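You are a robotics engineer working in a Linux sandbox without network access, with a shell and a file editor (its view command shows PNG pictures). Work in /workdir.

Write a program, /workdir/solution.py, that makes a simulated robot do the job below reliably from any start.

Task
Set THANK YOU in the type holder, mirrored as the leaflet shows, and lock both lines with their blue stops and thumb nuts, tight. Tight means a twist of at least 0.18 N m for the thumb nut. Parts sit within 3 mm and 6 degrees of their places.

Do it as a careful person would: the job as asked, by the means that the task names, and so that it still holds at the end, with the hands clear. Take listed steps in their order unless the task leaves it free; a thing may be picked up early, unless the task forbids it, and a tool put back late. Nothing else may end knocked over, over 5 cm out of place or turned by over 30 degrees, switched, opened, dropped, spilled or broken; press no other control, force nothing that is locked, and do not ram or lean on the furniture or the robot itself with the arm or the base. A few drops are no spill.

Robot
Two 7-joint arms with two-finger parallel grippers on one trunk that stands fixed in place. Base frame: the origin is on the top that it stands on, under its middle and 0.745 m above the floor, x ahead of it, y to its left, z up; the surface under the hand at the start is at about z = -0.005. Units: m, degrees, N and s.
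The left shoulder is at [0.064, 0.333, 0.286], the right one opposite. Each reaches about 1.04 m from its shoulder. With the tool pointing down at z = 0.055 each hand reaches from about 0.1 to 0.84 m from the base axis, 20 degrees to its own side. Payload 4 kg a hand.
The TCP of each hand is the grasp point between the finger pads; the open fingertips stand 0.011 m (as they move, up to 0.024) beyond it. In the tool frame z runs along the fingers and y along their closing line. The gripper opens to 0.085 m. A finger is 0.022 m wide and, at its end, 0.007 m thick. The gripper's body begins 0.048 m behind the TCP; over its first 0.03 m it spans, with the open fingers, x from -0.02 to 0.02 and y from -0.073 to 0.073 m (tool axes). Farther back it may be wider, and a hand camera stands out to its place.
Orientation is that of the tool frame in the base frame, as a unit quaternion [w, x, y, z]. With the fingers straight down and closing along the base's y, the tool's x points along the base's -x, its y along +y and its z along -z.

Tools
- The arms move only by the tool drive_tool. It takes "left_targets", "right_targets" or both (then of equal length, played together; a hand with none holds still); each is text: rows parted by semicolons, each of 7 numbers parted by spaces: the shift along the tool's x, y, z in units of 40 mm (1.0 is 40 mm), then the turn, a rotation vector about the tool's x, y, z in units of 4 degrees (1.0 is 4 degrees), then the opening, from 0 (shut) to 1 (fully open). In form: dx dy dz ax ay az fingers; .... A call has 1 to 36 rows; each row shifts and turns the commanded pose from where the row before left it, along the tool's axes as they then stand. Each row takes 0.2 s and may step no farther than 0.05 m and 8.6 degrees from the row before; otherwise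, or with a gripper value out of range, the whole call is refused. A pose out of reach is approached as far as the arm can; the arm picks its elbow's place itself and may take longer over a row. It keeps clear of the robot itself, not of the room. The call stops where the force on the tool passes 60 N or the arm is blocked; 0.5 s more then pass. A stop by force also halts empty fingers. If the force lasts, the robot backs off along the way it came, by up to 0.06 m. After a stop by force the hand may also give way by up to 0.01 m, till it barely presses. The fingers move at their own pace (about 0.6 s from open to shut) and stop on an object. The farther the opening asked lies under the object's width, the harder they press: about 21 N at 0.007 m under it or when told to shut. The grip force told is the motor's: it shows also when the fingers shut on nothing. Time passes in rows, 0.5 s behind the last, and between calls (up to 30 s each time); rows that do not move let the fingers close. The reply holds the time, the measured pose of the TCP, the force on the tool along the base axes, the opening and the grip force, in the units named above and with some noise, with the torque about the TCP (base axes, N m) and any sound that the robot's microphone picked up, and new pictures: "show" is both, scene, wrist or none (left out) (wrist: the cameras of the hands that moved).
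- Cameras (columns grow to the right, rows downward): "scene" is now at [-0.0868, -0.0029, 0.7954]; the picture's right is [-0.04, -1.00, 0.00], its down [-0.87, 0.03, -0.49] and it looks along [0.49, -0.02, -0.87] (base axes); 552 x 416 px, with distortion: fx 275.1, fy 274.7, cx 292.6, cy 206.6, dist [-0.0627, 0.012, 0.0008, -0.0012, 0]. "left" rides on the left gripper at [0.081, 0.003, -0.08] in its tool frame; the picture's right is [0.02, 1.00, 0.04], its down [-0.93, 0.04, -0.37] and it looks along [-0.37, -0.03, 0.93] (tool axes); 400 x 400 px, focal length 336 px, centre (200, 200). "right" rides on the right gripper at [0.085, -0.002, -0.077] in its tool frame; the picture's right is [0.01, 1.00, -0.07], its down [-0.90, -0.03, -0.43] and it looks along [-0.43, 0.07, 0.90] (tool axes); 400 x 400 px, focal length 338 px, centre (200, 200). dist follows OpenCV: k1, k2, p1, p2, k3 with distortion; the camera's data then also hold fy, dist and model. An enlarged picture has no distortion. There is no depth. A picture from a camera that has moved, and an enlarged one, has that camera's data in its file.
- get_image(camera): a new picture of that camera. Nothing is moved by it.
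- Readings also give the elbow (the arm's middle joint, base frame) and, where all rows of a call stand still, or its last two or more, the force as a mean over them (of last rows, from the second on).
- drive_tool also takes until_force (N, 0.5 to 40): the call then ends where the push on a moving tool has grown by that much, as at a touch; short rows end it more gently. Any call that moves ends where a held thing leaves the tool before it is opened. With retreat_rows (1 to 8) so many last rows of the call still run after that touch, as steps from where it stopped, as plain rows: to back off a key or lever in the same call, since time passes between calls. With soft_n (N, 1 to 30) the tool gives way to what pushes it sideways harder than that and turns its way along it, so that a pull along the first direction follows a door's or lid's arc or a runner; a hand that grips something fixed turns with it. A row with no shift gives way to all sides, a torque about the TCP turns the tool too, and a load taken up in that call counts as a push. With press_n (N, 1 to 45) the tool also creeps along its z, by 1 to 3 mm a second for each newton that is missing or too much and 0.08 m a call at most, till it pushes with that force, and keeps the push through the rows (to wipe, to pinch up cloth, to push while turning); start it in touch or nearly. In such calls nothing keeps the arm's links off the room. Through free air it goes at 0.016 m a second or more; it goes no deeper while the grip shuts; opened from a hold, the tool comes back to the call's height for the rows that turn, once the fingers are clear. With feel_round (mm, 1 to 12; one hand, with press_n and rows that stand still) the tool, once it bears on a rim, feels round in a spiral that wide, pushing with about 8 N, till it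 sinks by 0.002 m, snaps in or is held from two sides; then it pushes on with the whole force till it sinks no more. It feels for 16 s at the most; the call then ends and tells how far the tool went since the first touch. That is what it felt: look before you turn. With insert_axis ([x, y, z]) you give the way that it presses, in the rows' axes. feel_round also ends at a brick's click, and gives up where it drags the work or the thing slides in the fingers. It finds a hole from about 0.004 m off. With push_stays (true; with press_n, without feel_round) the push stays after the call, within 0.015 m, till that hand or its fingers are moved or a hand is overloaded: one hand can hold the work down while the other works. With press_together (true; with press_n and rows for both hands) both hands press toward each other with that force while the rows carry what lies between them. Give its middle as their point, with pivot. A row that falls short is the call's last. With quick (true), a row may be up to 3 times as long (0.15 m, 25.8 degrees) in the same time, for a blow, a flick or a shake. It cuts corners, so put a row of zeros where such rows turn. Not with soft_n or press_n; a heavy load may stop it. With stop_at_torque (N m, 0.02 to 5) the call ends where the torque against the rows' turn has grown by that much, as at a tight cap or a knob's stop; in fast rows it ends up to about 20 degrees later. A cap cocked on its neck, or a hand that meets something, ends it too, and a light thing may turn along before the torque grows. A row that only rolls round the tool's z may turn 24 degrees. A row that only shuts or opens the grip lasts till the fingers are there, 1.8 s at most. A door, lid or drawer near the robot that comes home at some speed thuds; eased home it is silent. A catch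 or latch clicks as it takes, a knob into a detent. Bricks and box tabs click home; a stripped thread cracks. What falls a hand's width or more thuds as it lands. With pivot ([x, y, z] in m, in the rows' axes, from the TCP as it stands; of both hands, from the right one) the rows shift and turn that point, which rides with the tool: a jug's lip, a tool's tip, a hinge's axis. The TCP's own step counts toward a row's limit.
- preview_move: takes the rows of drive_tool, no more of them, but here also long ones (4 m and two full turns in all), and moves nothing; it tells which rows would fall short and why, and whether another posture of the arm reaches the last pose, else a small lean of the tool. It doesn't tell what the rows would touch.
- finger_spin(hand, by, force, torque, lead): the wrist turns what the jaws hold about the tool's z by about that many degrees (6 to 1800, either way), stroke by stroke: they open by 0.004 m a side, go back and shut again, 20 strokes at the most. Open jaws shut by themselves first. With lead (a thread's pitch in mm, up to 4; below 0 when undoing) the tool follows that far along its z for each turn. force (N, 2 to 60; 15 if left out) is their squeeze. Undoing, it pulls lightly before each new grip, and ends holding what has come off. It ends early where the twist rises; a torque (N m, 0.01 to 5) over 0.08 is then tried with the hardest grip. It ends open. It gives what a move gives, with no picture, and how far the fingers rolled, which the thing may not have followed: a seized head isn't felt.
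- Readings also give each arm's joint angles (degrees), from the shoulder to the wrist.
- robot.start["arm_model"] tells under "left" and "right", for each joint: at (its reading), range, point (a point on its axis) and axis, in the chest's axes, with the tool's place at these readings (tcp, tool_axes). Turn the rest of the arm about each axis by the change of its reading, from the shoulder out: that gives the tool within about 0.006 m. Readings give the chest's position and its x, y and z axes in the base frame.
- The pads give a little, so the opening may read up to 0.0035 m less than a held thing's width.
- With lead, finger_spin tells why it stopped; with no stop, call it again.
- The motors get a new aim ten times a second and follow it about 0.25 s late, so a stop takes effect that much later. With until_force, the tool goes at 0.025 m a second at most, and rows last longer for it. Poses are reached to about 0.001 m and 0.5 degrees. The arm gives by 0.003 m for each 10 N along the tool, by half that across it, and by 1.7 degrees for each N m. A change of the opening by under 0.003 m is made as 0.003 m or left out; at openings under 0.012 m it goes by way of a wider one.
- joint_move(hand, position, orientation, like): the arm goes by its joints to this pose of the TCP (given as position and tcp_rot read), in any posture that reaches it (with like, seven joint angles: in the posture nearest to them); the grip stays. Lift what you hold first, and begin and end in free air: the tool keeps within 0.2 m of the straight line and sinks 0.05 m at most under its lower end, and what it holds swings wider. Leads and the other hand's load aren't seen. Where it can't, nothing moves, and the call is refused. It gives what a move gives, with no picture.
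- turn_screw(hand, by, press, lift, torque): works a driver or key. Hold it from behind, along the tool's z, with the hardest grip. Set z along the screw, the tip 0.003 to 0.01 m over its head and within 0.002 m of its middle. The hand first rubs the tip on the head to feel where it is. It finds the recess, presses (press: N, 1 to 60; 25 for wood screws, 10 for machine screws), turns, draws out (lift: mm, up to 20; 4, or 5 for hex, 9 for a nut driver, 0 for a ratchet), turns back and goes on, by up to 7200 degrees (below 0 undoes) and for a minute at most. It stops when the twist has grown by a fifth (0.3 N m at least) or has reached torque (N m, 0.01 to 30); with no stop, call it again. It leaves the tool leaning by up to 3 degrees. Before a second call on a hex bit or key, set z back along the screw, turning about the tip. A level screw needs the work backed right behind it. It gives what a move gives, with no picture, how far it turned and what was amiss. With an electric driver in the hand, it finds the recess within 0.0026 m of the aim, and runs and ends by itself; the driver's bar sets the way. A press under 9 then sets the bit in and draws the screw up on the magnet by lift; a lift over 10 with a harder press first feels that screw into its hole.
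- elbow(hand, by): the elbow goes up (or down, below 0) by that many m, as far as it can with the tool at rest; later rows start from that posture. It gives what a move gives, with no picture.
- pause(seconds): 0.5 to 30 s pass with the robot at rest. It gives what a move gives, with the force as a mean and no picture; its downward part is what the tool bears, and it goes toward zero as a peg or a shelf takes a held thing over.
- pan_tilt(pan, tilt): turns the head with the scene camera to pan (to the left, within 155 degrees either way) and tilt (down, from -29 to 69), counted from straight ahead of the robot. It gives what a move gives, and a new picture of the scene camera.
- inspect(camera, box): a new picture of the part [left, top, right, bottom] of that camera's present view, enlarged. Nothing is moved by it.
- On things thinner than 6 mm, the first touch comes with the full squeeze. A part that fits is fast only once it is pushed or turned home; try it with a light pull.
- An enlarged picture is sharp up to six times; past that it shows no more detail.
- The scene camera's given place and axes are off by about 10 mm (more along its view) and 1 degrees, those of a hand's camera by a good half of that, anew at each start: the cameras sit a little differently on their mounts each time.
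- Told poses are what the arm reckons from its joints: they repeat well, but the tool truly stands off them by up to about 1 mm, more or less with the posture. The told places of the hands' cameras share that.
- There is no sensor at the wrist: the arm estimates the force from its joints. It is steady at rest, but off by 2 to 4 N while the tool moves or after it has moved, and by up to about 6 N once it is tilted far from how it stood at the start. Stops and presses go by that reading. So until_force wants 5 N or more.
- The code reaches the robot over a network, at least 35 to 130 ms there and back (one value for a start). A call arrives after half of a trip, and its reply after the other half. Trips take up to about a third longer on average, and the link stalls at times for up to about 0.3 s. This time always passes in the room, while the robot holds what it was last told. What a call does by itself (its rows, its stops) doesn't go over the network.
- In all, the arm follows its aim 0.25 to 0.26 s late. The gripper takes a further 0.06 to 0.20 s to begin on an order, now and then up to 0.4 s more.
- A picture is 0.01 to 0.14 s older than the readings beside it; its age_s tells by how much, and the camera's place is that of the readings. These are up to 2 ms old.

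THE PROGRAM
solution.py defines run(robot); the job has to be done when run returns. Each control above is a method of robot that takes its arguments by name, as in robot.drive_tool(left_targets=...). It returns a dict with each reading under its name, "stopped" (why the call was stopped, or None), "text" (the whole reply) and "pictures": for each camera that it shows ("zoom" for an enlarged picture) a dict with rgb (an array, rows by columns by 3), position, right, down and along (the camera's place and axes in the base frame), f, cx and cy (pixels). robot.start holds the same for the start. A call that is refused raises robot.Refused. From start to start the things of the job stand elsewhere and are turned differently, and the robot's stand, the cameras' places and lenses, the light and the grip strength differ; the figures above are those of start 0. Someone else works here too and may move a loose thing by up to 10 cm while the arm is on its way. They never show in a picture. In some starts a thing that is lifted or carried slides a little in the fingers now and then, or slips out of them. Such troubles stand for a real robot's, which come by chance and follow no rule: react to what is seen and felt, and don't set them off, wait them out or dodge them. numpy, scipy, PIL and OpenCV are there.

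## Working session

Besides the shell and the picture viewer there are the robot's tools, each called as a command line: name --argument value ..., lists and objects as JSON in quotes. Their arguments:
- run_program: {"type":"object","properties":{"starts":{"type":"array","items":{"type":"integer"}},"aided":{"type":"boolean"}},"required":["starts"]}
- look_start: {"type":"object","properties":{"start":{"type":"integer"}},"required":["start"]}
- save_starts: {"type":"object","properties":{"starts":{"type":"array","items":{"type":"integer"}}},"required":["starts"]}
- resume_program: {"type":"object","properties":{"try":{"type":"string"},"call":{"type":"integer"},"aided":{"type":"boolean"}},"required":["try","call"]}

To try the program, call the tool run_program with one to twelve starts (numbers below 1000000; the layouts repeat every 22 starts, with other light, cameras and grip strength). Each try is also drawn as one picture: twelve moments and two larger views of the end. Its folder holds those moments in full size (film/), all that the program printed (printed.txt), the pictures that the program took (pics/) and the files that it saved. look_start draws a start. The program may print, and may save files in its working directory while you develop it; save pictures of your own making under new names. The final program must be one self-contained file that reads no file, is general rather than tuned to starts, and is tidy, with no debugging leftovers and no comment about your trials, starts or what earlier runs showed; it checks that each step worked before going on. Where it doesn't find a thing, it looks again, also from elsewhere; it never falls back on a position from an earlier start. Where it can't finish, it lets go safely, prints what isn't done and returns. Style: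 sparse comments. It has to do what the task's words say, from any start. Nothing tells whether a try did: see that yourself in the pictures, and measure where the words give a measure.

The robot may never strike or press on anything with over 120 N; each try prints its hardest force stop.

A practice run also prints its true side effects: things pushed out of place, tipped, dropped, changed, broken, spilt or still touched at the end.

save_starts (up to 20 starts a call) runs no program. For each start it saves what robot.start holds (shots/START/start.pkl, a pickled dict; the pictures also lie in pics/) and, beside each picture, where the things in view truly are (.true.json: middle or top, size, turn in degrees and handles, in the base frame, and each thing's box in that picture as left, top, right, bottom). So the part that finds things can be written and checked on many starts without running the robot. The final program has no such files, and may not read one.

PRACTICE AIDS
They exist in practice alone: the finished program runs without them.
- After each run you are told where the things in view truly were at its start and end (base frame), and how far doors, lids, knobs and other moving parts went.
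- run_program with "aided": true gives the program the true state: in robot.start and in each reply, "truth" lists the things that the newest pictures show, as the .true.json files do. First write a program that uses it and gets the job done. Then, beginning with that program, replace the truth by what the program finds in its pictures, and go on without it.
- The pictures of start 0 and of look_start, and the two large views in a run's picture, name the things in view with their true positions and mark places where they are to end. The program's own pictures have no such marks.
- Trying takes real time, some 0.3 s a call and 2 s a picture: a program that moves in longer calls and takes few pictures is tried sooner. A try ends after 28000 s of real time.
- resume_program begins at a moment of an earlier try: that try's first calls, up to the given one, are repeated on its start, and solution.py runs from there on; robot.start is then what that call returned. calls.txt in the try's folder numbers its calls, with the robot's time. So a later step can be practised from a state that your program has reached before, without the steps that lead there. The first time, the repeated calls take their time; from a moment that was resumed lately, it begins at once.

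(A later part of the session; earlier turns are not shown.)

```bash
cd /workdir && wc -l dev/src/*.py && cat dev/build.sh && cat dev/ed.py && cat dev/src/a_geo.py dev/src/b_kin.py dev/src/c_view.py
```

```text
   110 dev/src/a_geo.py
   134 dev/src/b_kin.py
    78 dev/src/c_view.py
   149 dev/src/d_edges.py
   119 dev/src/e_holder.py
   163 dev/src/f_parts.py
   128 dev/src/f_room.py
   165 dev/src/g_arm.py
   302 dev/src/h_plan.py
   387 dev/src/i_look.py
   376 dev/src/j_job.py
  2111 total
#!/bin/sh
cd /workdir
cat dev/src/[a-j]_*.py > solution.py
[ "$1" = clean ] || cat dev/trace.py "$@" >> solution.py
python3 -m py_compile solution.py
import glob
def sub(old,new,count=1):
    hits=[f for f in sorted(glob.glob('/workdir/dev/src/*.py')) if old in open(f).read()]
    assert len(hits)==1,(hits,old[:80])
    s=open(hits[0]).read();assert s.count(old)==count,(s.count(old),old[:80])
    open(hits[0],'w').write(s.replace(old,new))
def between(start,end,new):
    """replace from start up to (not including) end"""
    hits=[f for f in sorted(glob.glob('/workdir/dev/src/*.py')) if start in open(f).read()]
    assert len(hits)==1,(hits,start[:80])
    s=open(hits[0]).read();assert s.count(start)==1,start
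    i=s.index(start);j=s.index(end,i+len(start)) if end else len(s)
    open(hits[0],'w').write(s[:i]+new+s[j:])
"""Sets THANK YOU in the type holder and locks both lines with stops and thumb nuts."""

import copy
import itertools
from collections import Counter
from contextlib import suppress
from dataclasses import dataclass, replace

import cv2
import numpy as np
from scipy import ndimage
from scipy.optimize import least_squares
from scipy.spatial.transform import Rotation

MM = 0.001
X, Y, Z = np.eye(3)
CUBE = np.array(list(itertools.product((-1, 0, 1), repeat=3)))


# ---------------------------------------------------------------- geometry

def turn(axis, degrees):
    """Rotation matrix, or a stack of them, about an axis."""
    vector = np.multiply.outer(np.radians(degrees), axis)
    return Rotation.from_rotvec(vector).as_matrix()


def frame(position=(0, 0, 0), axes=np.eye(3)):
    """Homogeneous pose, or a stack of them."""
    position, axes = np.asarray(position, float), np.asarray(axes, float)
    pose = np.zeros(np.broadcast_shapes(position.shape[:-1], axes.shape[:-2]) + (4, 4))
    pose[..., :3, :3], pose[..., :3, 3], pose[..., 3, 3] = axes, position, 1
    return pose


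def nudge(step):
    """Small pose change from a shift in m and a rotation vector in radians."""
    return frame(step[:3], cv2.Rodrigues(np.array(step[3:6], float))[0])


def inverse(pose):
    return np.linalg.inv(pose)


def apply(pose, points):
    points = np.asarray(points, float)
    if points.ndim == 1:
        return pose[..., :3, :3] @ points + pose[..., :3, 3]
    return points @ np.swapaxes(pose[..., :3, :3], -1, -2) + pose[..., None, :3, 3]


def shifted(pose, vector):
    return frame(vector) @ pose


def length(vector):
    return np.linalg.norm(vector, axis=-1)


def unit(vector):
    return vector / np.maximum(length(vector), 1e-12)[..., None]


def wrap(degrees):
    return (degrees + 180) % 360 - 180


def bearing(vector):
    return np.degrees(np.arctan2(vector[..., 1], vector[..., 0]))


def angle_between(a, b):
    trace = np.sum(a[..., :3, :3] * b[..., :3, :3], axis=(-1, -2))
    return np.degrees(np.arccos(np.clip((trace - 1) / 2, -1, 1)))


def lean_of(tool):
    return np.degrees(np.arccos(np.clip(-tool[..., 2, 2], -1, 1)))


def pointing_down(heading):
    """Tool axes with the fingers down and the camera toward the heading."""
    return turn(Z, heading) @ np.diag([1.0, -1.0, -1.0])



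def box(x, y, z, pose=np.eye(4)):
    """A box between the given bounds, as the pose of its middle and its half sizes."""
    bounds = np.array([x, y, z], float)
    return pose @ frame(bounds.mean(1)), np.ptp(bounds, axis=1) / 2


def rod_box(start, end, radius):
    axes = Rotation.align_vectors([end - start], [Z])[0].as_matrix()
    return frame((start + end) / 2, axes), np.array([radius, radius, length(end - start) / 2])


def moved(pose, boxes):
    return [(pose @ middle, half) for middle, half in boxes]


def screened(points, eye, boxes):
    """Which points are hidden from the eye by the boxes."""
    hidden = np.zeros(points.shape[:-1], bool)
    for pose, half in boxes:
        start = (points - pose[:3, 3]) @ pose[:3, :3]
        way = (eye - points) @ pose[:3, :3] + 1e-12
        wall = np.sign(way) * (half - 0.05 * MM)
        hidden |= ((-wall - start) / way).max(-1).clip(0) < ((wall - start) / way).min(-1).clip(None, 1)
    return hidden

# ---------------------------------------------------------------- arm model

SHOULDER_Z, UPPER_ARM, FOREARM, HAND = 0.286, 0.4208, 0.3143, 0.3095
SPAN = (0.252, 0.729)
FULL_GAP, FINGER_HALF_WIDTH = 0.085, 0.011


def tip_reach(gap):
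    """How far the fingertips stand beyond the TCP."""
    return np.sqrt(0.057 ** 2 - (gap / 2 - 0.0058) ** 2) - 0.0326


def finger_balls(gap):
    """The fingers as balls (x, y, z, radius) in the tool frame."""
    y, tip = gap / 2 / MM, tip_reach(gap) / MM
    balls = [(x, y + dy, tip - dz, 0) for x in (-11, 11) for dy in (0, 2.5, 5, 7.5) for dz in (0, 5, 9, 13, 17, 22)]
    balls += [(x, y + dy, tip, 0) for x in (-5.5, 0, 5.5) for dy in (0, 7.5)]
    balls += [(x, y + 9, tip - dz, 5) for x in (-3, 3) for dz in (14, 22, 32)]
    balls = np.array(balls) * MM
    return np.concatenate([balls, balls * [1, -1, 1, 1]])


def hand_balls(gap):
    """Knuckles, gripper body, wrist and cameras as balls in the tool frame."""
    y = gap / 2 / MM
    balls = [(x, y + dy, -27, 12) for x in (-8, 8) for dy in (5, 20)]
    balls += [(0, 12, -66, 20), (0, min(53, y + 28), -58, 20), (0, 45, -85, 20), (50, 25, -160, 25)]
    balls += [(x, -side, z, radius) for x, side, z, radius in balls]
    balls += [(0, 0, z, 42) for z in (-110, -150, -190, -230, -270)]
    balls += [(0, 0, -310, 55), (88, 0, -92, 28), (55, 0, -120, 25)]
    return np.array(balls) * MM


def hand_screens(tool, gap):
    """Boxes round what the hand's camera sees of the gripper."""
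    y, tip = gap / 2 + 0.5 * MM, tip_reach(gap)
    side = [box((-0.0115, 0.0115), (y, y + 0.008), (-0.015, tip + MM)),
            box((-0.011, 0.011), (y, y + 0.016), (-0.025, tip - 0.007)),
            box((-0.021, 0.021), (y - 0.003, y + 0.034), (-0.04, tip - 0.034)),
            box((-0.022, 0.022), (-MM, 0.075), (-0.08, -0.036))]
    return moved(tool, side) + moved(tool @ frame(axes=turn(Z, 180)), side)


def elbow_up(base, tool):
    """Joint angles, elbow and wrist of an arm whose elbow is over its shoulder-wrist line."""
    shoulder = base + SHOULDER_Z * Z
    wrist = tool[..., :3, 3] - HAND * tool[..., :3, 2]
    way = wrist - shoulder
    cosine = (length(way) ** 2 - UPPER_ARM ** 2 - FOREARM ** 2) / (2 * UPPER_ARM * FOREARM)
    bend = np.arccos(np.clip(cosine, -1, 1))
    pitch = np.arctan2(length(way[..., :2]), way[..., 2])
    pitch -= np.arctan2(FOREARM * np.sin(bend), UPPER_ARM + FOREARM * np.cos(bend))
    swing, pitch, bend = bearing(way), np.degrees(pitch), np.degrees(bend)
    upper = turn(Z, swing) @ turn(Y, pitch)
    hand = np.swapaxes(upper @ turn(Y, bend), -1, -2) @ tool[..., :3, :3]
    twist = bearing(hand[..., :, 2])
    flex = np.degrees(np.arccos(np.clip(hand[..., 2, 2], -1, 1)))
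    roll = np.degrees(np.arctan2(-hand[..., 2, 1], hand[..., 2, 0]))
    flip = abs(twist) > 90
    joints = np.stack([swing, pitch, 0 * swing, bend, wrap(twist + 180 * flip),
                       np.where(flip, -flex, flex), wrap(roll + 180 * flip)], -1)
    return joints, shoulder + UPPER_ARM * upper[..., :, 2], wrist


def to_polar(base, tool):
    """A tool pose as the wrist's swing and radius, the TCP's height, the lean and the heading."""
    way = tool[..., :3, 3] - HAND * tool[..., :3, 2] - base
    swing = bearing(way)
    axes = turn(Z, -swing) @ tool[..., :3, :3]
    lean = unit(np.cross(-Z, axes[..., :, 2])) * lean_of(tool)[..., None]
    upright = Rotation.from_rotvec(-lean, degrees=True).as_matrix() @ axes
    return np.stack([swing, length(way[..., :2]), tool[..., 2, 3], lean[..., 0], lean[..., 1],
                     bearing(upright[..., :, 0])], -1)


def from_polar(base, polar):
    """The inverse of to_polar, with the radius drawn into the arm's span."""
    swing, radius, height, lean_x, lean_y, heading = np.moveaxis(np.asarray(polar, float), -1, 0)
    lean = Rotation.from_rotvec(np.stack([lean_x, lean_y, 0 * swing], -1), degrees=True)
    axes = turn(Z, swing) @ lean.as_matrix() @ pointing_down(heading)
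    wrist_z = height - HAND * axes[..., 2, 2]
    near, far = (np.sqrt(np.maximum(span ** 2 - (wrist_z - SHOULDER_Z) ** 2, 0.01)) for span in SPAN)
    wrist = base + turn(Z, swing)[..., :, 0] * np.clip(radius, near, far)[..., None]
    return frame(wrist + wrist_z[..., None] * Z + HAND * axes[..., :, 2], axes)


def strain(base, tool):
    """A cost that grows toward the ends of the arm's reach and is infinite beyond them."""
    joints, _, wrist = elbow_up(base, tool)
    span = length(wrist - base - SHOULDER_Z * Z)
    heading = abs(to_polar(base, tool)[..., 5])
    fine = ((span > SPAN[0] - 1e-6) & (span < SPAN[1] + 1e-6) & (heading < 165)
            & (abs(joints[..., 0]) < 150) & (abs(joints[..., 5]) < 112)
            & (length((wrist - base)[..., :2]) > 0.16))
    cost = (np.maximum(0.28 - span, 0) * 300 + np.maximum(span - 0.69, 0) * 200
            + np.maximum(heading - 100, 0) * 0.15 + np.maximum(heading - 148, 0)
            + np.maximum(abs(joints[..., 5]) - 98, 0) * 0.4)
    return np.where(fine, cost, np.inf)


class Obstacles:
    """The table, boxes (pose of the middle, half sizes) and rods (two ends and a radius)."""

    def __init__(self, table, boxes=(), rods=()):
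        self.table, self.boxes, self.rods = table, list(boxes), list(rods)

    def near(self, point, radius):
        boxes = [item for item in self.boxes if Obstacles(-1, [item]).distance(point) < radius]
        rods = [item for item in self.rods if Obstacles(-1, [], [item]).distance(point) < radius]
        return Obstacles(self.table, boxes, rods)

    def distance(self, points):
        nearest = points[..., 2] - self.table
        for pose, half in self.boxes:
            beyond = abs((points - pose[:3, 3]) @ pose[:3, :3]) - half
            outside = length(np.maximum(beyond, 0)) + np.minimum(beyond.max(-1), 0)
            nearest = np.minimum(nearest, outside)
        for start, end, radius in self.rods:
            share = np.clip((points - start) @ (end - start) / length(end - start) ** 2, 0, 1)
            nearest = np.minimum(nearest, length(points - start - share[..., None] * (end - start)) - radius)
        return nearest

    def clearance(self, tool, balls):
        return np.min(self.distance(apply(tool, balls[:, :3])) - balls[:, 3], -1)

    def arm_clearance(self, base, tool, gap):
        """Clearance of the arm and the hand, but for the fingers."""
        _, elbow, wrist = elbow_up(base, tool)
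        shares = np.linspace(0, 1, 6)[:, None]
        fore = elbow[..., None, :] * (1 - shares) + wrist[..., None, :] * shares
        upper = elbow[..., None, :] * (1 - shares / 2) + (base + SHOULDER_Z * Z) * shares / 2
        links = self.distance(np.concatenate([fore, upper], -2)).min(-1) - 0.05
        return np.minimum(links, self.clearance(tool, hand_balls(gap)))

# ---------------------------------------------------------------- pictures

class View:
    """A picture with its camera. `fix` corrects the told camera pose, in the camera's axes."""

    def __init__(self, picture, fix=np.eye(4), screens=()):
        self.rgb = np.asarray(picture["rgb"], np.uint8)
        self.height, self.width = self.rgb.shape[:2]
        axes = np.column_stack([picture[key] for key in ("right", "down", "along")])
        self.told = frame(picture["position"], Rotation.from_matrix(axes).as_matrix())
        self.focal = np.array([picture["f"], picture.get("fy", picture["f"])], float)
        self.centre = np.array([picture["cx"], picture["cy"]], float) - 0.5
        self.distortion = picture.get("dist")
        self.screens = list(screens)
        self._tones = {}
        self.correct(fix)

    def correct(self, fix):
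        self.pose = self.told @ fix
        self.eye = self.pose[:3, 3]

    def behind(self, boxes, keep=True):
        """The same picture, with other things known to block the view."""
        view = copy.copy(self)
        view.screens = self.screens * keep + list(boxes)
        return view

    def project(self, points):
        local = (np.asarray(points) - self.eye) @ self.pose[:3, :3]
        flat = local[..., :2] / np.maximum(local[..., 2:], 1e-3)
        if self.distortion is not None:
            square = np.minimum(np.sum(flat ** 2, -1, keepdims=True), 2.5)
            flat = flat * (1 + self.distortion[0] * square + self.distortion[1] * square ** 2)
        return self.centre + self.focal * flat

    def shows(self, pixels, margin=2):
        return np.all((pixels >= margin) & (pixels < [self.width - margin, self.height - margin]), -1)

    def sees(self, points, margin=4):
        return self.shows(self.project(points), margin) & ~screened(points, self.eye, self.screens)

    def rays(self, pixels):
        flat = (np.asarray(pixels, float) - self.centre) / self.focal
        return unit(np.concatenate([flat, np.ones_like(flat[..., :1])], -1)) @ self.pose[:3, :3].T

    def at_height(self, point, z):
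        """Where the line of sight through a point has the height z."""
        ray = np.asarray(point) - self.eye
        return self.eye + ray * (z - self.eye[2]) / ray[..., 2:]

    def pixels_per_m(self, point):
        return self.focal[0] / max((point - self.eye) @ self.pose[:3, 2], 0.02)

    def tones(self, blur):
        """Smoothed logarithmic colours, in which an edge is as strong in shade as in light."""
        if blur not in self._tones:
            smooth = cv2.GaussianBlur(self.rgb.astype(np.float32), (0, 0), blur)
            self._tones[blur] = np.log(smooth + 40)
        return self._tones[blur]

    def rectified(self, points):
        """The colours at a grid of points, and which of the points are in the picture."""
        pixels = self.project(points)
        return sample(self.rgb, pixels), self.shows(pixels)


def sample(image, pixels):
    pixels = np.clip(pixels, -9, 9999).astype(np.float32)
    return cv2.remap(image, pixels[..., 0], pixels[..., 1], cv2.INTER_LINEAR,
                     borderMode=cv2.BORDER_REPLICATE)


def level_grid(centre, half, step):
    ticks = np.arange(-half, half + step / 2, step)
    x, y = np.meshgrid(ticks, ticks)
    return np.stack([x, y, 0 * x], -1) + centre
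```

```bash
cd /workdir && cat dev/src/g_arm.py dev/src/h_plan.py | head -c 29000
```

```text
# ---------------------------------------------------------------- motion

CRUISE = 0.09
DETOURS = sorted(itertools.product((0, 0.03, 0.07, 0.12, 0.2, 0.28), (0, -0.06, 0.06, -0.14, 0.14, -0.25)),
                 key=lambda detour: detour[0] + abs(detour[1]))


class Setback(Exception):
    """A step did not work; it may be tried again."""


class Arm:
    """One arm, with the pose last commanded (aim) and its latest readings."""

    def __init__(self, robot, side):
        self.robot, self.side = robot, side
        self.sign = 1 if side == "left" else -1
        self.base = np.array(robot.start["arm_model"][side]["point"][0]) * [1, 1, 0]
        self.read(robot.start)
        self.aim, self.gap = self.pose, min(self.opening, FULL_GAP)
        picture = robot.start["pictures"].get(side) or robot.get_image(camera=side)["pictures"][side]
        self.lens = View(picture)
        self.told_mount = inverse(self.pose) @ self.lens.told
        self.fix = np.eye(4)
        self.holder = None
        self.park = from_polar(self.base, [110 * self.sign, 0.4, TALLEST + 0.15, 0, 0, 0])
        self.working = False

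    def read(self, reply):
        def reading(name):
            return np.array(reply[f"{self.side}_{name}"], float)

        axes = Rotation.from_quat(np.roll(reading("tcp_rot"), -1)).as_matrix()
        self.pose = frame(reading("position"), axes)
        self.force, self.torque = reading("wrist_force"), reading("ft_torque")
        self.joints, self.elbow = reading("joint angles"), reading("elbow")
        self.opening = float(reading("opening"))
        return reply

    def mount(self):
        return self.told_mount @ self.fix

    def rods(self):
        """Where this arm is in the other's way. The working arm is parked before the other moves."""
        tool, elbow = (self.park, elbow_up(self.base, self.park)[1]) if self.working else (self.pose, self.elbow)
        shoulder, wrist = self.base + SHOULDER_Z * Z, apply(tool, -HAND * Z)
        return [(shoulder, elbow, 0.062), (elbow, wrist, 0.06), (wrist, apply(tool, -0.04 * Z), 0.09)]

    def rows(self, poses, step, swing):
        """Rows that lead from the aim through the poses, and the pose after each row."""
        rows, stations, here = [], [], self.aim
        for goal in poses:
            way = goal[:3, 3] - here[:3, 3]
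            spin = Rotation.from_matrix(here[:3, :3].T @ goal[:3, :3]).as_rotvec()
            count = int(np.ceil(max(length(way) / step, np.degrees(length(spin)) / swing, 1)))
            for _ in range(count):
                shift = here[:3, :3].T @ way / count
                numbers = [*shift / 0.04, *np.degrees(spin) / count / 4, self.gap / FULL_GAP]
                rows.append(" ".join(f"{number:.5f}" for number in numbers))
                here = here @ nudge([*shift, *spin / count])
                stations.append(here)
        return rows, stations

    def drive(self, poses, step=0.035, swing=7.5, gap=None, touching=False, **options):
        """Drives through the poses, and tells if it stopped at a touch. In free air the arm is
        left to settle, and the next move is reckoned from where it then stands."""
        if gap is not None:
            self.gap = float(np.clip(gap, 0, FULL_GAP))
        rows, stations = self.rows([*poses] + [poses[-1]] * (0 if touching else 2), step, swing)
        for first in range(0, len(rows), 36):
            targets = {f"{self.side}_targets": ";".join(rows[first:first + 36])}
            stopped = self.read(self.robot.drive_tool(**targets, **options))["stopped"]
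            goal = stations[first:first + 36][-1]
            short = length((self.pose - goal)[:3, 3]) > 5 * MM or angle_between(self.pose, goal) > 2
            settled = short or first + 36 >= len(rows)
            self.aim = self.pose if stopped or settled and not touching else goal
            if stopped and options:
                return True
            if stopped or short and not touching:
                raise Setback(stopped or f"the {self.side} arm fell short")
        return False

    def set_gap(self, gap):
        self.drive([self.aim] * 2, gap=gap, touching=True)

    def raise_elbow(self):
        if abs(self.joints[2]) > 20:
            rise = elbow_up(self.base, self.pose)[1][2] - self.elbow[2]
            if rise > 0.01:
                with suppress(self.robot.Refused):
                    self.read(self.robot.elbow(hand=self.side, by=rise))

    def take_posture(self, tool):
        """Goes by the joints to a pose, in the posture that the plans reckon with."""
        like = elbow_up(self.base, tool)[0] * [-self.sign, 1, 1, 1, self.sign, 1, self.sign]
        orientation = np.roll(Rotation.from_matrix(tool[:3, :3]).as_quat(), 1)
        reply = self.read(self.robot.joint_move(hand=self.side, position=tool[:3, 3].tolist(),
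                                                orientation=orientation.tolist(), like=like.tolist()))
        self.aim = self.pose if reply["stopped"] else tool

    def photo(self):
        picture = self.robot.get_image(camera=self.side)["pictures"][self.side]
        return View(picture, self.fix, hand_screens(self.pose, self.opening))

    def close_up(self, point, radius=0.045):
        """An enlarged picture of the ball of that radius round a point."""
        lens = self.lens
        lens.told = self.pose @ self.told_mount
        lens.correct(self.fix)
        half = int(np.clip(radius * lens.pixels_per_m(point), lens.width / 12 + 1, lens.width / 2))
        u, v = np.clip(lens.project(point), half, lens.width - half).astype(int).tolist()
        reply = self.robot.inspect(camera=self.side, box=[u - half, v - half, u + half, v + half])
        return View(reply["pictures"]["zoom"], self.fix, hand_screens(self.pose, self.opening))


def plan_route(base, start, goal, obstacles, gap, load=None):
    """The lowest clear way that rises from the start, swings round and sinks to the goal."""
    ends = to_polar(base, np.stack([start, goal]))
    tips = finger_balls(gap) if load is None else np.concatenate([finger_balls(gap), load])
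    low = ends[:, 2].min()
    if length((goal - start)[:2, 3]) > 0.06:
        low = max(low, obstacles.table + CRUISE * (obstacles.table < 0.1))

    def clearance(tools):
        return np.minimum(obstacles.arm_clearance(base, tools, gap), obstacles.clearance(tools, tips))

    def leg(a, b, bulge=0.0):
        change, way = b - a, length((from_polar(base, b) - from_polar(base, a))[:3, 3])
        sweep = max(abs(change[0]) + length(change[3:5]), abs(change[0] + change[5]))
        shares = np.linspace(0, 1, int(max(sweep / 7, way / 0.03)) + 2)[1:]
        polar = a + np.outer(shares, change)
        polar[:, 1] += bulge * np.sqrt(np.sin(np.pi * shares).clip(0))
        return list(polar) if change.any() else []

    def raised(height):
        return np.where(np.arange(6) == 2, np.maximum(ends, height), ends)

    def ways():
        for lift, bulge in DETOURS:
            up, down = raised(low + lift)
            yield leg(ends[0], up) + leg(up, down, bulge) + leg(down, ends[1])
        for lift, radius in itertools.product((0.1, 0.2, 0.33), (0.45, 0.3, 0.19)):
            up, down = raised(low)
            upright = raised(low + lift)
            upright[:, [1, 3, 4, 5]] = radius, 0, 0, np.copysign(80, ends[:, 5].sum())
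            yield sum(itertools.starmap(leg, itertools.pairwise([ends[0], up, *upright, down, ends[1]])), [])

    at_ends = clearance(np.stack([start, goal])).min() - 2 * MM
    for needed in (0.02, 0.006):
        for polar in ways():
            tools = from_polar(base, polar)
            if np.all(clearance(tools) > min(needed, at_ends)) and np.all(abs(elbow_up(base, tools)[0][:, 5]) < 115):
                return [*tools[:-1], goal]
    return None


def viewpoints(arm, target, distance):
    """Tool poses of many headings and leans from which the hand's camera looks at a point."""
    leans = [np.eye(3)] + [turn(turn(Z, side) @ X, lean)
                           for lean in (14, 28, 42) for side in range(0, 360, 45)]
    headings = pointing_down(bearing(target - arm.base) + np.arange(-140, 141, 20))
    axes = (np.array(leans)[:, None] @ headings).reshape(-1, 3, 3)
    return frame(target - axes @ apply(arm.mount(), distance * unit(Z - 0.08 * Y)), axes)



# ---------------------------------------------------------------- planning

PICK_PLAY, RELEASE_PLAY, SPIN_PLAY = 11 * MM, 7 * MM, 6 * MM
BACK_OFF = frame(-0.055 * Z)
OVERLOOKS = frame([(-0.035, 0, -0.09), (-0.02, 0.04, -0.08), (-0.02, -0.04, -0.08), (0, 0, -0.12), (0.04, 0, -0.09)])
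ACROSS_Y, ACROSS_X, ACROSS_Z = np.eye(3), turn(Z, 90), turn(X, 90)


class Grips:
    """Ways to hold a part across one of its axes: tool poses in its frame, and their costs."""

    def __init__(self, shape, across):
        half = abs(shape.half @ across)
        self.width = 2 * half[1]
        u, v = np.meshgrid(*(np.arange(0.35 * MM - h, h, 0.7 * MM) for h in half[::2]))
        face = np.column_stack([u.ravel(), 0 * u.ravel(), v.ravel()])
        solid, side = Obstacles(-1, shape.boxes), (half[1] - 0.02 * MM) * Y
        face = face[np.all(solid.distance(np.stack([face + side, face - side]) @ across.T) < 0, 0)]
        shift, depth = (w.reshape(-1, 1) * MM for w in np.meshgrid(np.arange(-15, 15.1, 1.5), np.arange(6, 23, 1.2)))
        tools, costs = [], []
        for axes in turn(Y, np.arange(0, 360, 10)):
            x, _, z = (face @ axes).T
            touched = (abs(x - x.mean() - shift) < FINGER_HALF_WIDTH) & (z < z.min() + depth - MM)
            weights = touched / np.maximum(touched.sum(1, keepdims=True), 1)
            spread = np.sqrt(abs(weights @ (x ** 2 + z ** 2) - (weights @ x) ** 2 - (weights @ z) ** 2)) / MM
            lever = (weights @ x - x.mean()) / MM
            off_centre = abs(lever - shift[:, 0] / MM)
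            lacking = np.maximum(min(100, len(face) / 3) - touched.sum(1), 0) + 60 * np.maximum(off_centre - 6.5, 0)
            good = (touched.sum(1) >= 36) & (off_centre < 8.5)
            places = (x.mean() + shift) * X + (z.min() + depth - tip_reach(self.width)) * Z
            for flip in turn(Z, [0, 180]):
                tools.append(frame(axes=across @ axes) @ frame(places[good], flip))
                costs.append(60 / spread[good] + (0.1 * off_centre ** 2 + 0.2 * abs(lever) + 0.4 * lacking)[good])
        self.tools, self.costs = np.concatenate(tools), np.concatenate(costs)


@dataclass(eq=False)
class Slot:
    """A part's place in the holder's frame, and the part once it is there. Where the hand cannot get to
    the place, the part is left short of it, and the next ones push it home. A nut is raised till run down."""

    shape: Shape
    line: int
    pose: np.ndarray
    part: Sighting = None
    short: float = 0.0
    raised: float = 0.0
    tight: bool = False

    def present_pose(self):
        return shifted(self.pose, self.raised * Z - self.short * X)

    def __str__(self):
        return f"the {self.shape.name} of line {self.line + 1}"


def make_slots(shapes, scale):
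    """All places, in the leaflet's order: spacing blocks, letters, stops, nuts."""
    blocks, letters, stops, nuts = [], [], [], []
    for line, names in enumerate(LINES):
        end = np.array([0, CHANNEL_Y[line], -CHANNEL_DEPTH]) * scale * MM
        stud = end + STUD_X[line] * scale * MM * X
        for name in names:
            shape = shapes[name]
            (letters if name in LETTERS else blocks).append(Slot(shape, line, frame(end + shape.half * [-1, 0, 1])))
            end = end - (2 * shape.half[0] + 0.05 * MM) * X
        stops.append(Slot(shapes["stop"], line, frame(stud + (BLOCK_HEIGHT / 2 * Z - STOP_HOLE * X) * scale * MM)))
        nuts.append(Slot(shapes["nut"], line, frame(stud + (STOP_PLATE + NUT_HEIGHT / 2) * scale * MM * Z)))
    return blocks + letters + stops + nuts


@dataclass(eq=False)
class Plan:
    """Which arm holds a part how, and where the part goes: into a slot, or onto the table."""

    cost: float
    arm: Arm
    grip: np.ndarray
    width: float
    goal: np.ndarray
    slot: Slot = None
    short: float = 0.0
    sweep: np.ndarray = None
    taker: Arm = None


def cheapest(plans):
    return min((plan for plan in plans if plan and np.isfinite(plan.cost)), key=lambda plan: plan.cost, default=None)


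class World:
    """What is known of the table, and the plans that follow from it."""

    def __init__(self, arms):
        self.arms = arms
        self.table, self.scale = TALLEST, USUAL_SCALE
        self.holder = self.holder_model = self.map = None
        self.shapes, self.slots, self.parts, self.leaflet, self.board = {}, [], [], [], []
        self.failures = []
        self._grips = {}

    def grips(self, shape, across=ACROSS_Y):
        key = shape.name, across.tobytes()
        if key not in self._grips:
            self._grips[key] = Grips(shape, across)
        return self._grips[key]

    def loose_parts(self):
        return [part for part in self.parts if all(slot.part is not part for slot in self.slots)]

    def filled(self, line):
        return [slot for slot in self.slots if slot.part and slot.line == line]

    def all_found(self):
        wanted = Counter(slot.shape.name for slot in self.slots)
        missing = wanted - Counter(part.shape.name for part in self.parts if part.legible)
        return set(missing) <= set(LETTERS) and missing.total() <= sum(not part.legible for part in self.parts)

    def over_holder(self, point, margin):
        beyond = abs(apply(inverse(self.holder), point) - np.mean(FLANGE_X) * self.scale * MM * X)[:2]
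        return all(beyond < np.array([np.ptp(FLANGE_X), np.ptp(BODY_Y)]) / 2 * self.scale * MM + [margin, max(margin, 0)])

    def grounded(self, part, view, doubt):
        """A part's pose, moved along the line of sight onto the nearest thing that could bear it."""
        foot, poses = part.shape.foot(part.pose), []
        top, board = self.holder[2, 3], Obstacles(-1, self.board)
        for level, bears in ((self.table, lambda place: True),
                             (self.table + BOARD_HEIGHT, lambda place: board.distance(place) < 0.022),
                             (top, lambda place: self.over_holder(place, 0)),
                             (top - CHANNEL_DEPTH * self.scale * MM, lambda place: self.over_holder(place, 0))):
            place = view.at_height(part.place, part.place[2] + level - foot)
            if bears(place) and abs(level - max(foot, self.table)) < doubt:
                poses.append(frame(place, part.pose[:3, :3]))
        return min(poses, key=lambda pose: abs(pose[2, 3] - part.place[2]), default=part.pose)

    def part_boxes(self, *without):
        return [item for part in self.parts if part not in without for item in moved(part.pose, part.shape.boxes)]

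    def rods(self, arm):
        """The arms' columns, the head's mast and the other arm."""
        rods = [(0 * Z, 0.3 * Z, 0.05), (0.3 * Z, np.array([-0.14, 0, 0.85]), 0.06)]
        for other in self.arms:
            rods += [(other.base, other.base + 0.3 * Z, 0.055)] + other.rods() * (other is not arm)
        return rods

    def screens(self, arm, tool):
        """What may block the view of a hand's camera, but for the hand."""
        _, elbow, wrist = elbow_up(arm.base, tool)
        own = [(arm.base + SHOULDER_Z * Z, elbow, 0.06), (elbow, wrist, 0.05)]
        return self.leaflet + [rod_box(*rod) for rod in self.rods(arm) + own]

    def obstacles(self, arm, *without):
        boxes = self.leaflet + self.board + self.part_boxes(*without)
        boxes += [box((-0.053, 0.053), (-0.053, 0.053), (-0.02, 0.003), frame(other.base)) for other in self.arms]
        if self.holder_model:
            boxes += moved(shifted(self.holder, MM * Z), self.holder_model.boxes)
        return Obstacles(self.table + 1.5 * MM, boxes, self.rods(arm))

    def costs(self, arm, tools, gaps, obstacles, lean_cost):
        """How awkward it is to stand at each tool pose and to come and go from there."""
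        flat = tools.reshape(-1, 4, 4)
        lean = lean_of(flat)
        cost = np.where((lean < 63) & (abs(flat[:, 2, 1]) < 0.45), lean_cost * lean * (1 + (lean / 60) ** 3), np.inf)
        close = obstacles.near(flat[:, :3, 3].mean(0), np.ptp(flat[:, :3, 3], axis=0).max() / 2 + 0.05)

        def fingers(poses):
            room = np.min([close.clearance(poses, finger_balls(gap)) for gap in gaps], 0) / MM
            return np.where(room > 0.6, 2.5 * np.maximum(2.5 - room, 0), np.inf)

        def hand(poses):
            room = obstacles.arm_clearance(arm.base, poses, max(gaps)) / MM
            return np.where(room > 7, 0.5 * np.maximum(22 - room, 0), np.inf)

        def failed(poses):
            return sum(25 * (length(poses[:, :3, 3] - pose[:3, 3]) < 0.05) * (angle_between(poses, pose) < 8)
                       for other, pose in self.failures if other is arm)

        tests = [lambda poses: np.where(Obstacles(obstacles.table).clearance(poses, finger_balls(gaps[0])[::6]) > 0,
                                        0, np.inf),
                 lambda poses: strain(arm.base, poses), fingers, hand, failed,
                 lambda poses: 0.2 * strain(arm.base, poses @ BACK_OFF),
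                 lambda poses: 0.2 * strain(arm.base, shifted(poses, 0.075 * Z)),
                 lambda poses: 0.2 * fingers(poses @ frame(-0.015 * Z)),
                 lambda poses: 0.2 * hand(poses @ BACK_OFF)]
        for test in tests:
            live = np.isfinite(cost)
            if live.any():
                cost[live] += test(flat[live])
        return cost.reshape(tools.shape[:-2])

    def pick_costs(self, arm, part, grips):
        """For each grip: its cost, and the part's symmetry that gives it."""
        twins = part.shape.symmetries[:4 if part.shape.name == "nut" else 1]
        costs = self.costs(arm, part.pose @ twins[:, None] @ grips.tools, [grips.width, grips.width + PICK_PLAY],
                           self.obstacles(arm, part), 0.25)
        return costs.min(0) + grips.costs, twins[costs.argmin(0)]

    def round_slot(self, arm, slot, short, part=None):
        """The obstacles at a slot. The fingers keep off the line, however it stands across its channel."""
        line = self.filled(slot.line) * (slot.shape.name != "nut")
        obstacles = self.obstacles(arm, part, *(other.part for other in line))
        obstacles.boxes += [(self.holder @ shifted(other.pose, -min(short, other.short) * X),
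                             other.shape.half + 3 * MM * Y) for other in line]
        return obstacles

    def fits(self, arm, plan):
        """Whether a part can still be set as it now sits in the fingers."""
        tool, obstacles = self.holder @ plan.goal @ plan.grip, self.round_slot(arm, plan.slot, plan.short)
        return (obstacles.clearance(tool, finger_balls(plan.width)) > -0.7 * MM
                and obstacles.arm_clearance(arm.base, tool, plan.width) > 3 * MM)

    def place_costs(self, arm, slot, short, grips, part):
        """For each grip: the cost of setting a part in a slot, and its pose in the holder."""
        goals = shifted(slot.pose, -short * X) @ slot.shape.symmetries
        costs = self.costs(arm, self.holder @ goals[:, None] @ grips.tools, [grips.width, grips.width + RELEASE_PLAY],
                           self.round_slot(arm, slot, short, part), 0.5)
        return costs.min(0), goals[costs.argmin(0)]

    def plan_setting(self, part, slot, active):
        """The best way to take a part straight to its slot, and the best that the slot allows."""
        grips, plans, ideals = self.grips(slot.shape), [], []
        last = min(other.pose[0, 3] for other in self.slots if other.line == slot.line and other.shape.name in LETTERS)
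        for short, arm in itertools.product(np.arange(0, max(slot.pose[0, 3] - last, 0) + MM, 8 * MM), self.arms):
            extra = 12 * (arm is not active) + 12 * (arm.holder is None) + 20 * (short > 0) + 0.2 * short / MM
            if short and any(ideal.cost < extra + 25 for ideal in ideals):
                continue
            place, goals = self.place_costs(arm, slot, short, grips, part)
            ideals.append(Plan(np.min(place + grips.costs) + extra, arm, None, 0, None))
            if part.legible and np.isfinite(place).any():
                pick, twins = self.pick_costs(arm, part, grips)
                k = np.argmin(pick + place)
                plans.append(Plan(pick[k] + place[k] + extra, arm, twins[k] @ grips.tools[k], grips.width,
                                  goals[k] @ inverse(twins[k]), slot, short))
        return cheapest(plans), cheapest(ideals)

    def free_spots(self, arm, taker):
        """A few bare places, with their costs, for one arm to put a part and the taker to fetch it."""
        room = self.map.room()
        cells, room = self.map.cells[room > 0.035], room[room > 0.035]
        around = self.obstacles(arm)
        clear = Obstacles(-1, around.boxes, around.rods).distance(cells + 0.01 * Z)
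        cost = 200 * np.maximum(0.12 - clear, 0) + 400 * np.maximum(0.07 - room, 0)
        cost += 15 * length(cells - self.holder[:3, 3]) + np.where(clear > 0.04, 0, np.inf)
        for other in (arm, taker):
            cost += 300 * np.maximum(abs(length(cells - other.base) - 0.46) - 0.1, 0)
        spots = []
        while len(spots) < 3 and np.isfinite(cost).any():
            spots.append((cost.min(), cells[np.argmin(cost)]))
            cost[length(cells - spots[-1][1]) < 0.08] = np.inf
        return spots

    def plan_rest(self, arm, taker, part, tools, costs, width):
        """The best of some grips and the best free place to put a part, as upright as it can be."""
        shape, plans, obstacles = part.shape, [], self.obstacles(arm, part)
        spots, headings = self.free_spots(arm, taker), turn(Z, np.arange(0, 360, 20))
        rests = {tuple(np.round(axes[2], 2) + 0): axes
                 for axes in (rest @ twin[:3, :3] for twin in shape.symmetries for rest in shape.rests)}
        for axes in rests.values():
            upright = shape.uprightness(axes)
            lying = frame(-shape.foot(frame(axes=axes)) * Z, axes)
            held = lying @ tools
            fine = (Obstacles(0).clearance(held, finger_balls(width)) > 2.2 * MM) & (lean_of(held) < 63)
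            order = np.flatnonzero(fine)[np.argsort((costs + 0.25 * lean_of(held))[fine])]
            _, firsts = np.unique(np.round(tools[order, :3, 0], 2), axis=0, return_index=True)
            chosen = order[np.sort(firsts)[:14]]
            for spot_cost, spot in spots if len(chosen) else ():
                goals = frame(spot, headings) @ lying
                total = self.costs(arm, goals[:, None] @ tools[chosen], [width, width + PICK_PLAY], obstacles, 0.25)
                facing = goals[:, :3, 0 if upright > 0.9 else 2] @ unit(spot - taker.base)
                total += costs[chosen] + 12 * abs(facing)[:, None] + spot_cost + 150 * (1 - upright)
                g, k = np.unravel_index(np.argmin(total), total.shape)
                plans.append(Plan(total[g, k], arm, tools[chosen[k]], width, goals[g], taker=taker))
        return cheapest(plans)

    def plan_relay(self, part, taker):
        plans = []
        for arm, across in itertools.product(self.arms, (ACROSS_Y, ACROSS_X, ACROSS_Z)):
            grips = self.grips(part.shape, across)
            pick, twins = self.pick_costs(arm, part, grips)
            pick += 20 * (arm is not taker) + 4 * (across is not ACROSS_Y)
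            good = np.isfinite(pick)
            if good.any():
                plans.append(self.plan_rest(arm, taker, part, (twins @ grips.tools)[good], pick[good], grips.width))
        return cheapest(plans)

    def plan_strokes(self, slot, active):
        """The arm and grip that turn a nut farthest without meeting the stop's head."""
        grips, plans, angles = self.grips(slot.shape), [], np.arange(-60, 61, 3)
        nut, gaps = self.holder @ slot.pose, [grips.width, grips.width + SPIN_PLAY]
        for arm in self.arms:
            obstacles = self.obstacles(arm, slot.part)
            obstacles.boxes = [(pose, half + 0.8 * MM) for pose, half in obstacles.boxes]
            rough = grips.costs + self.costs(arm, nut @ grips.tools, gaps, obstacles, 0.5)
            for k in [k for k in np.argsort(rough)[:60] if np.isfinite(rough[k])]:
                tools = nut @ frame(axes=turn(Z, angles)) @ grips.tools[k]
                runs, _ = ndimage.label(np.isfinite(self.costs(arm, tools, gaps, obstacles, 0)))
                free = angles[runs == runs[len(angles) // 2]]
                cost = rough[k] + 900 / (np.ptp(free) + 1) + 8 * (arm is not active)
                plans.append(Plan(cost, arm, grips.tools[k], grips.width, nut, slot, sweep=free[[-1, 0]]))
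        return cheapest(plans)
```

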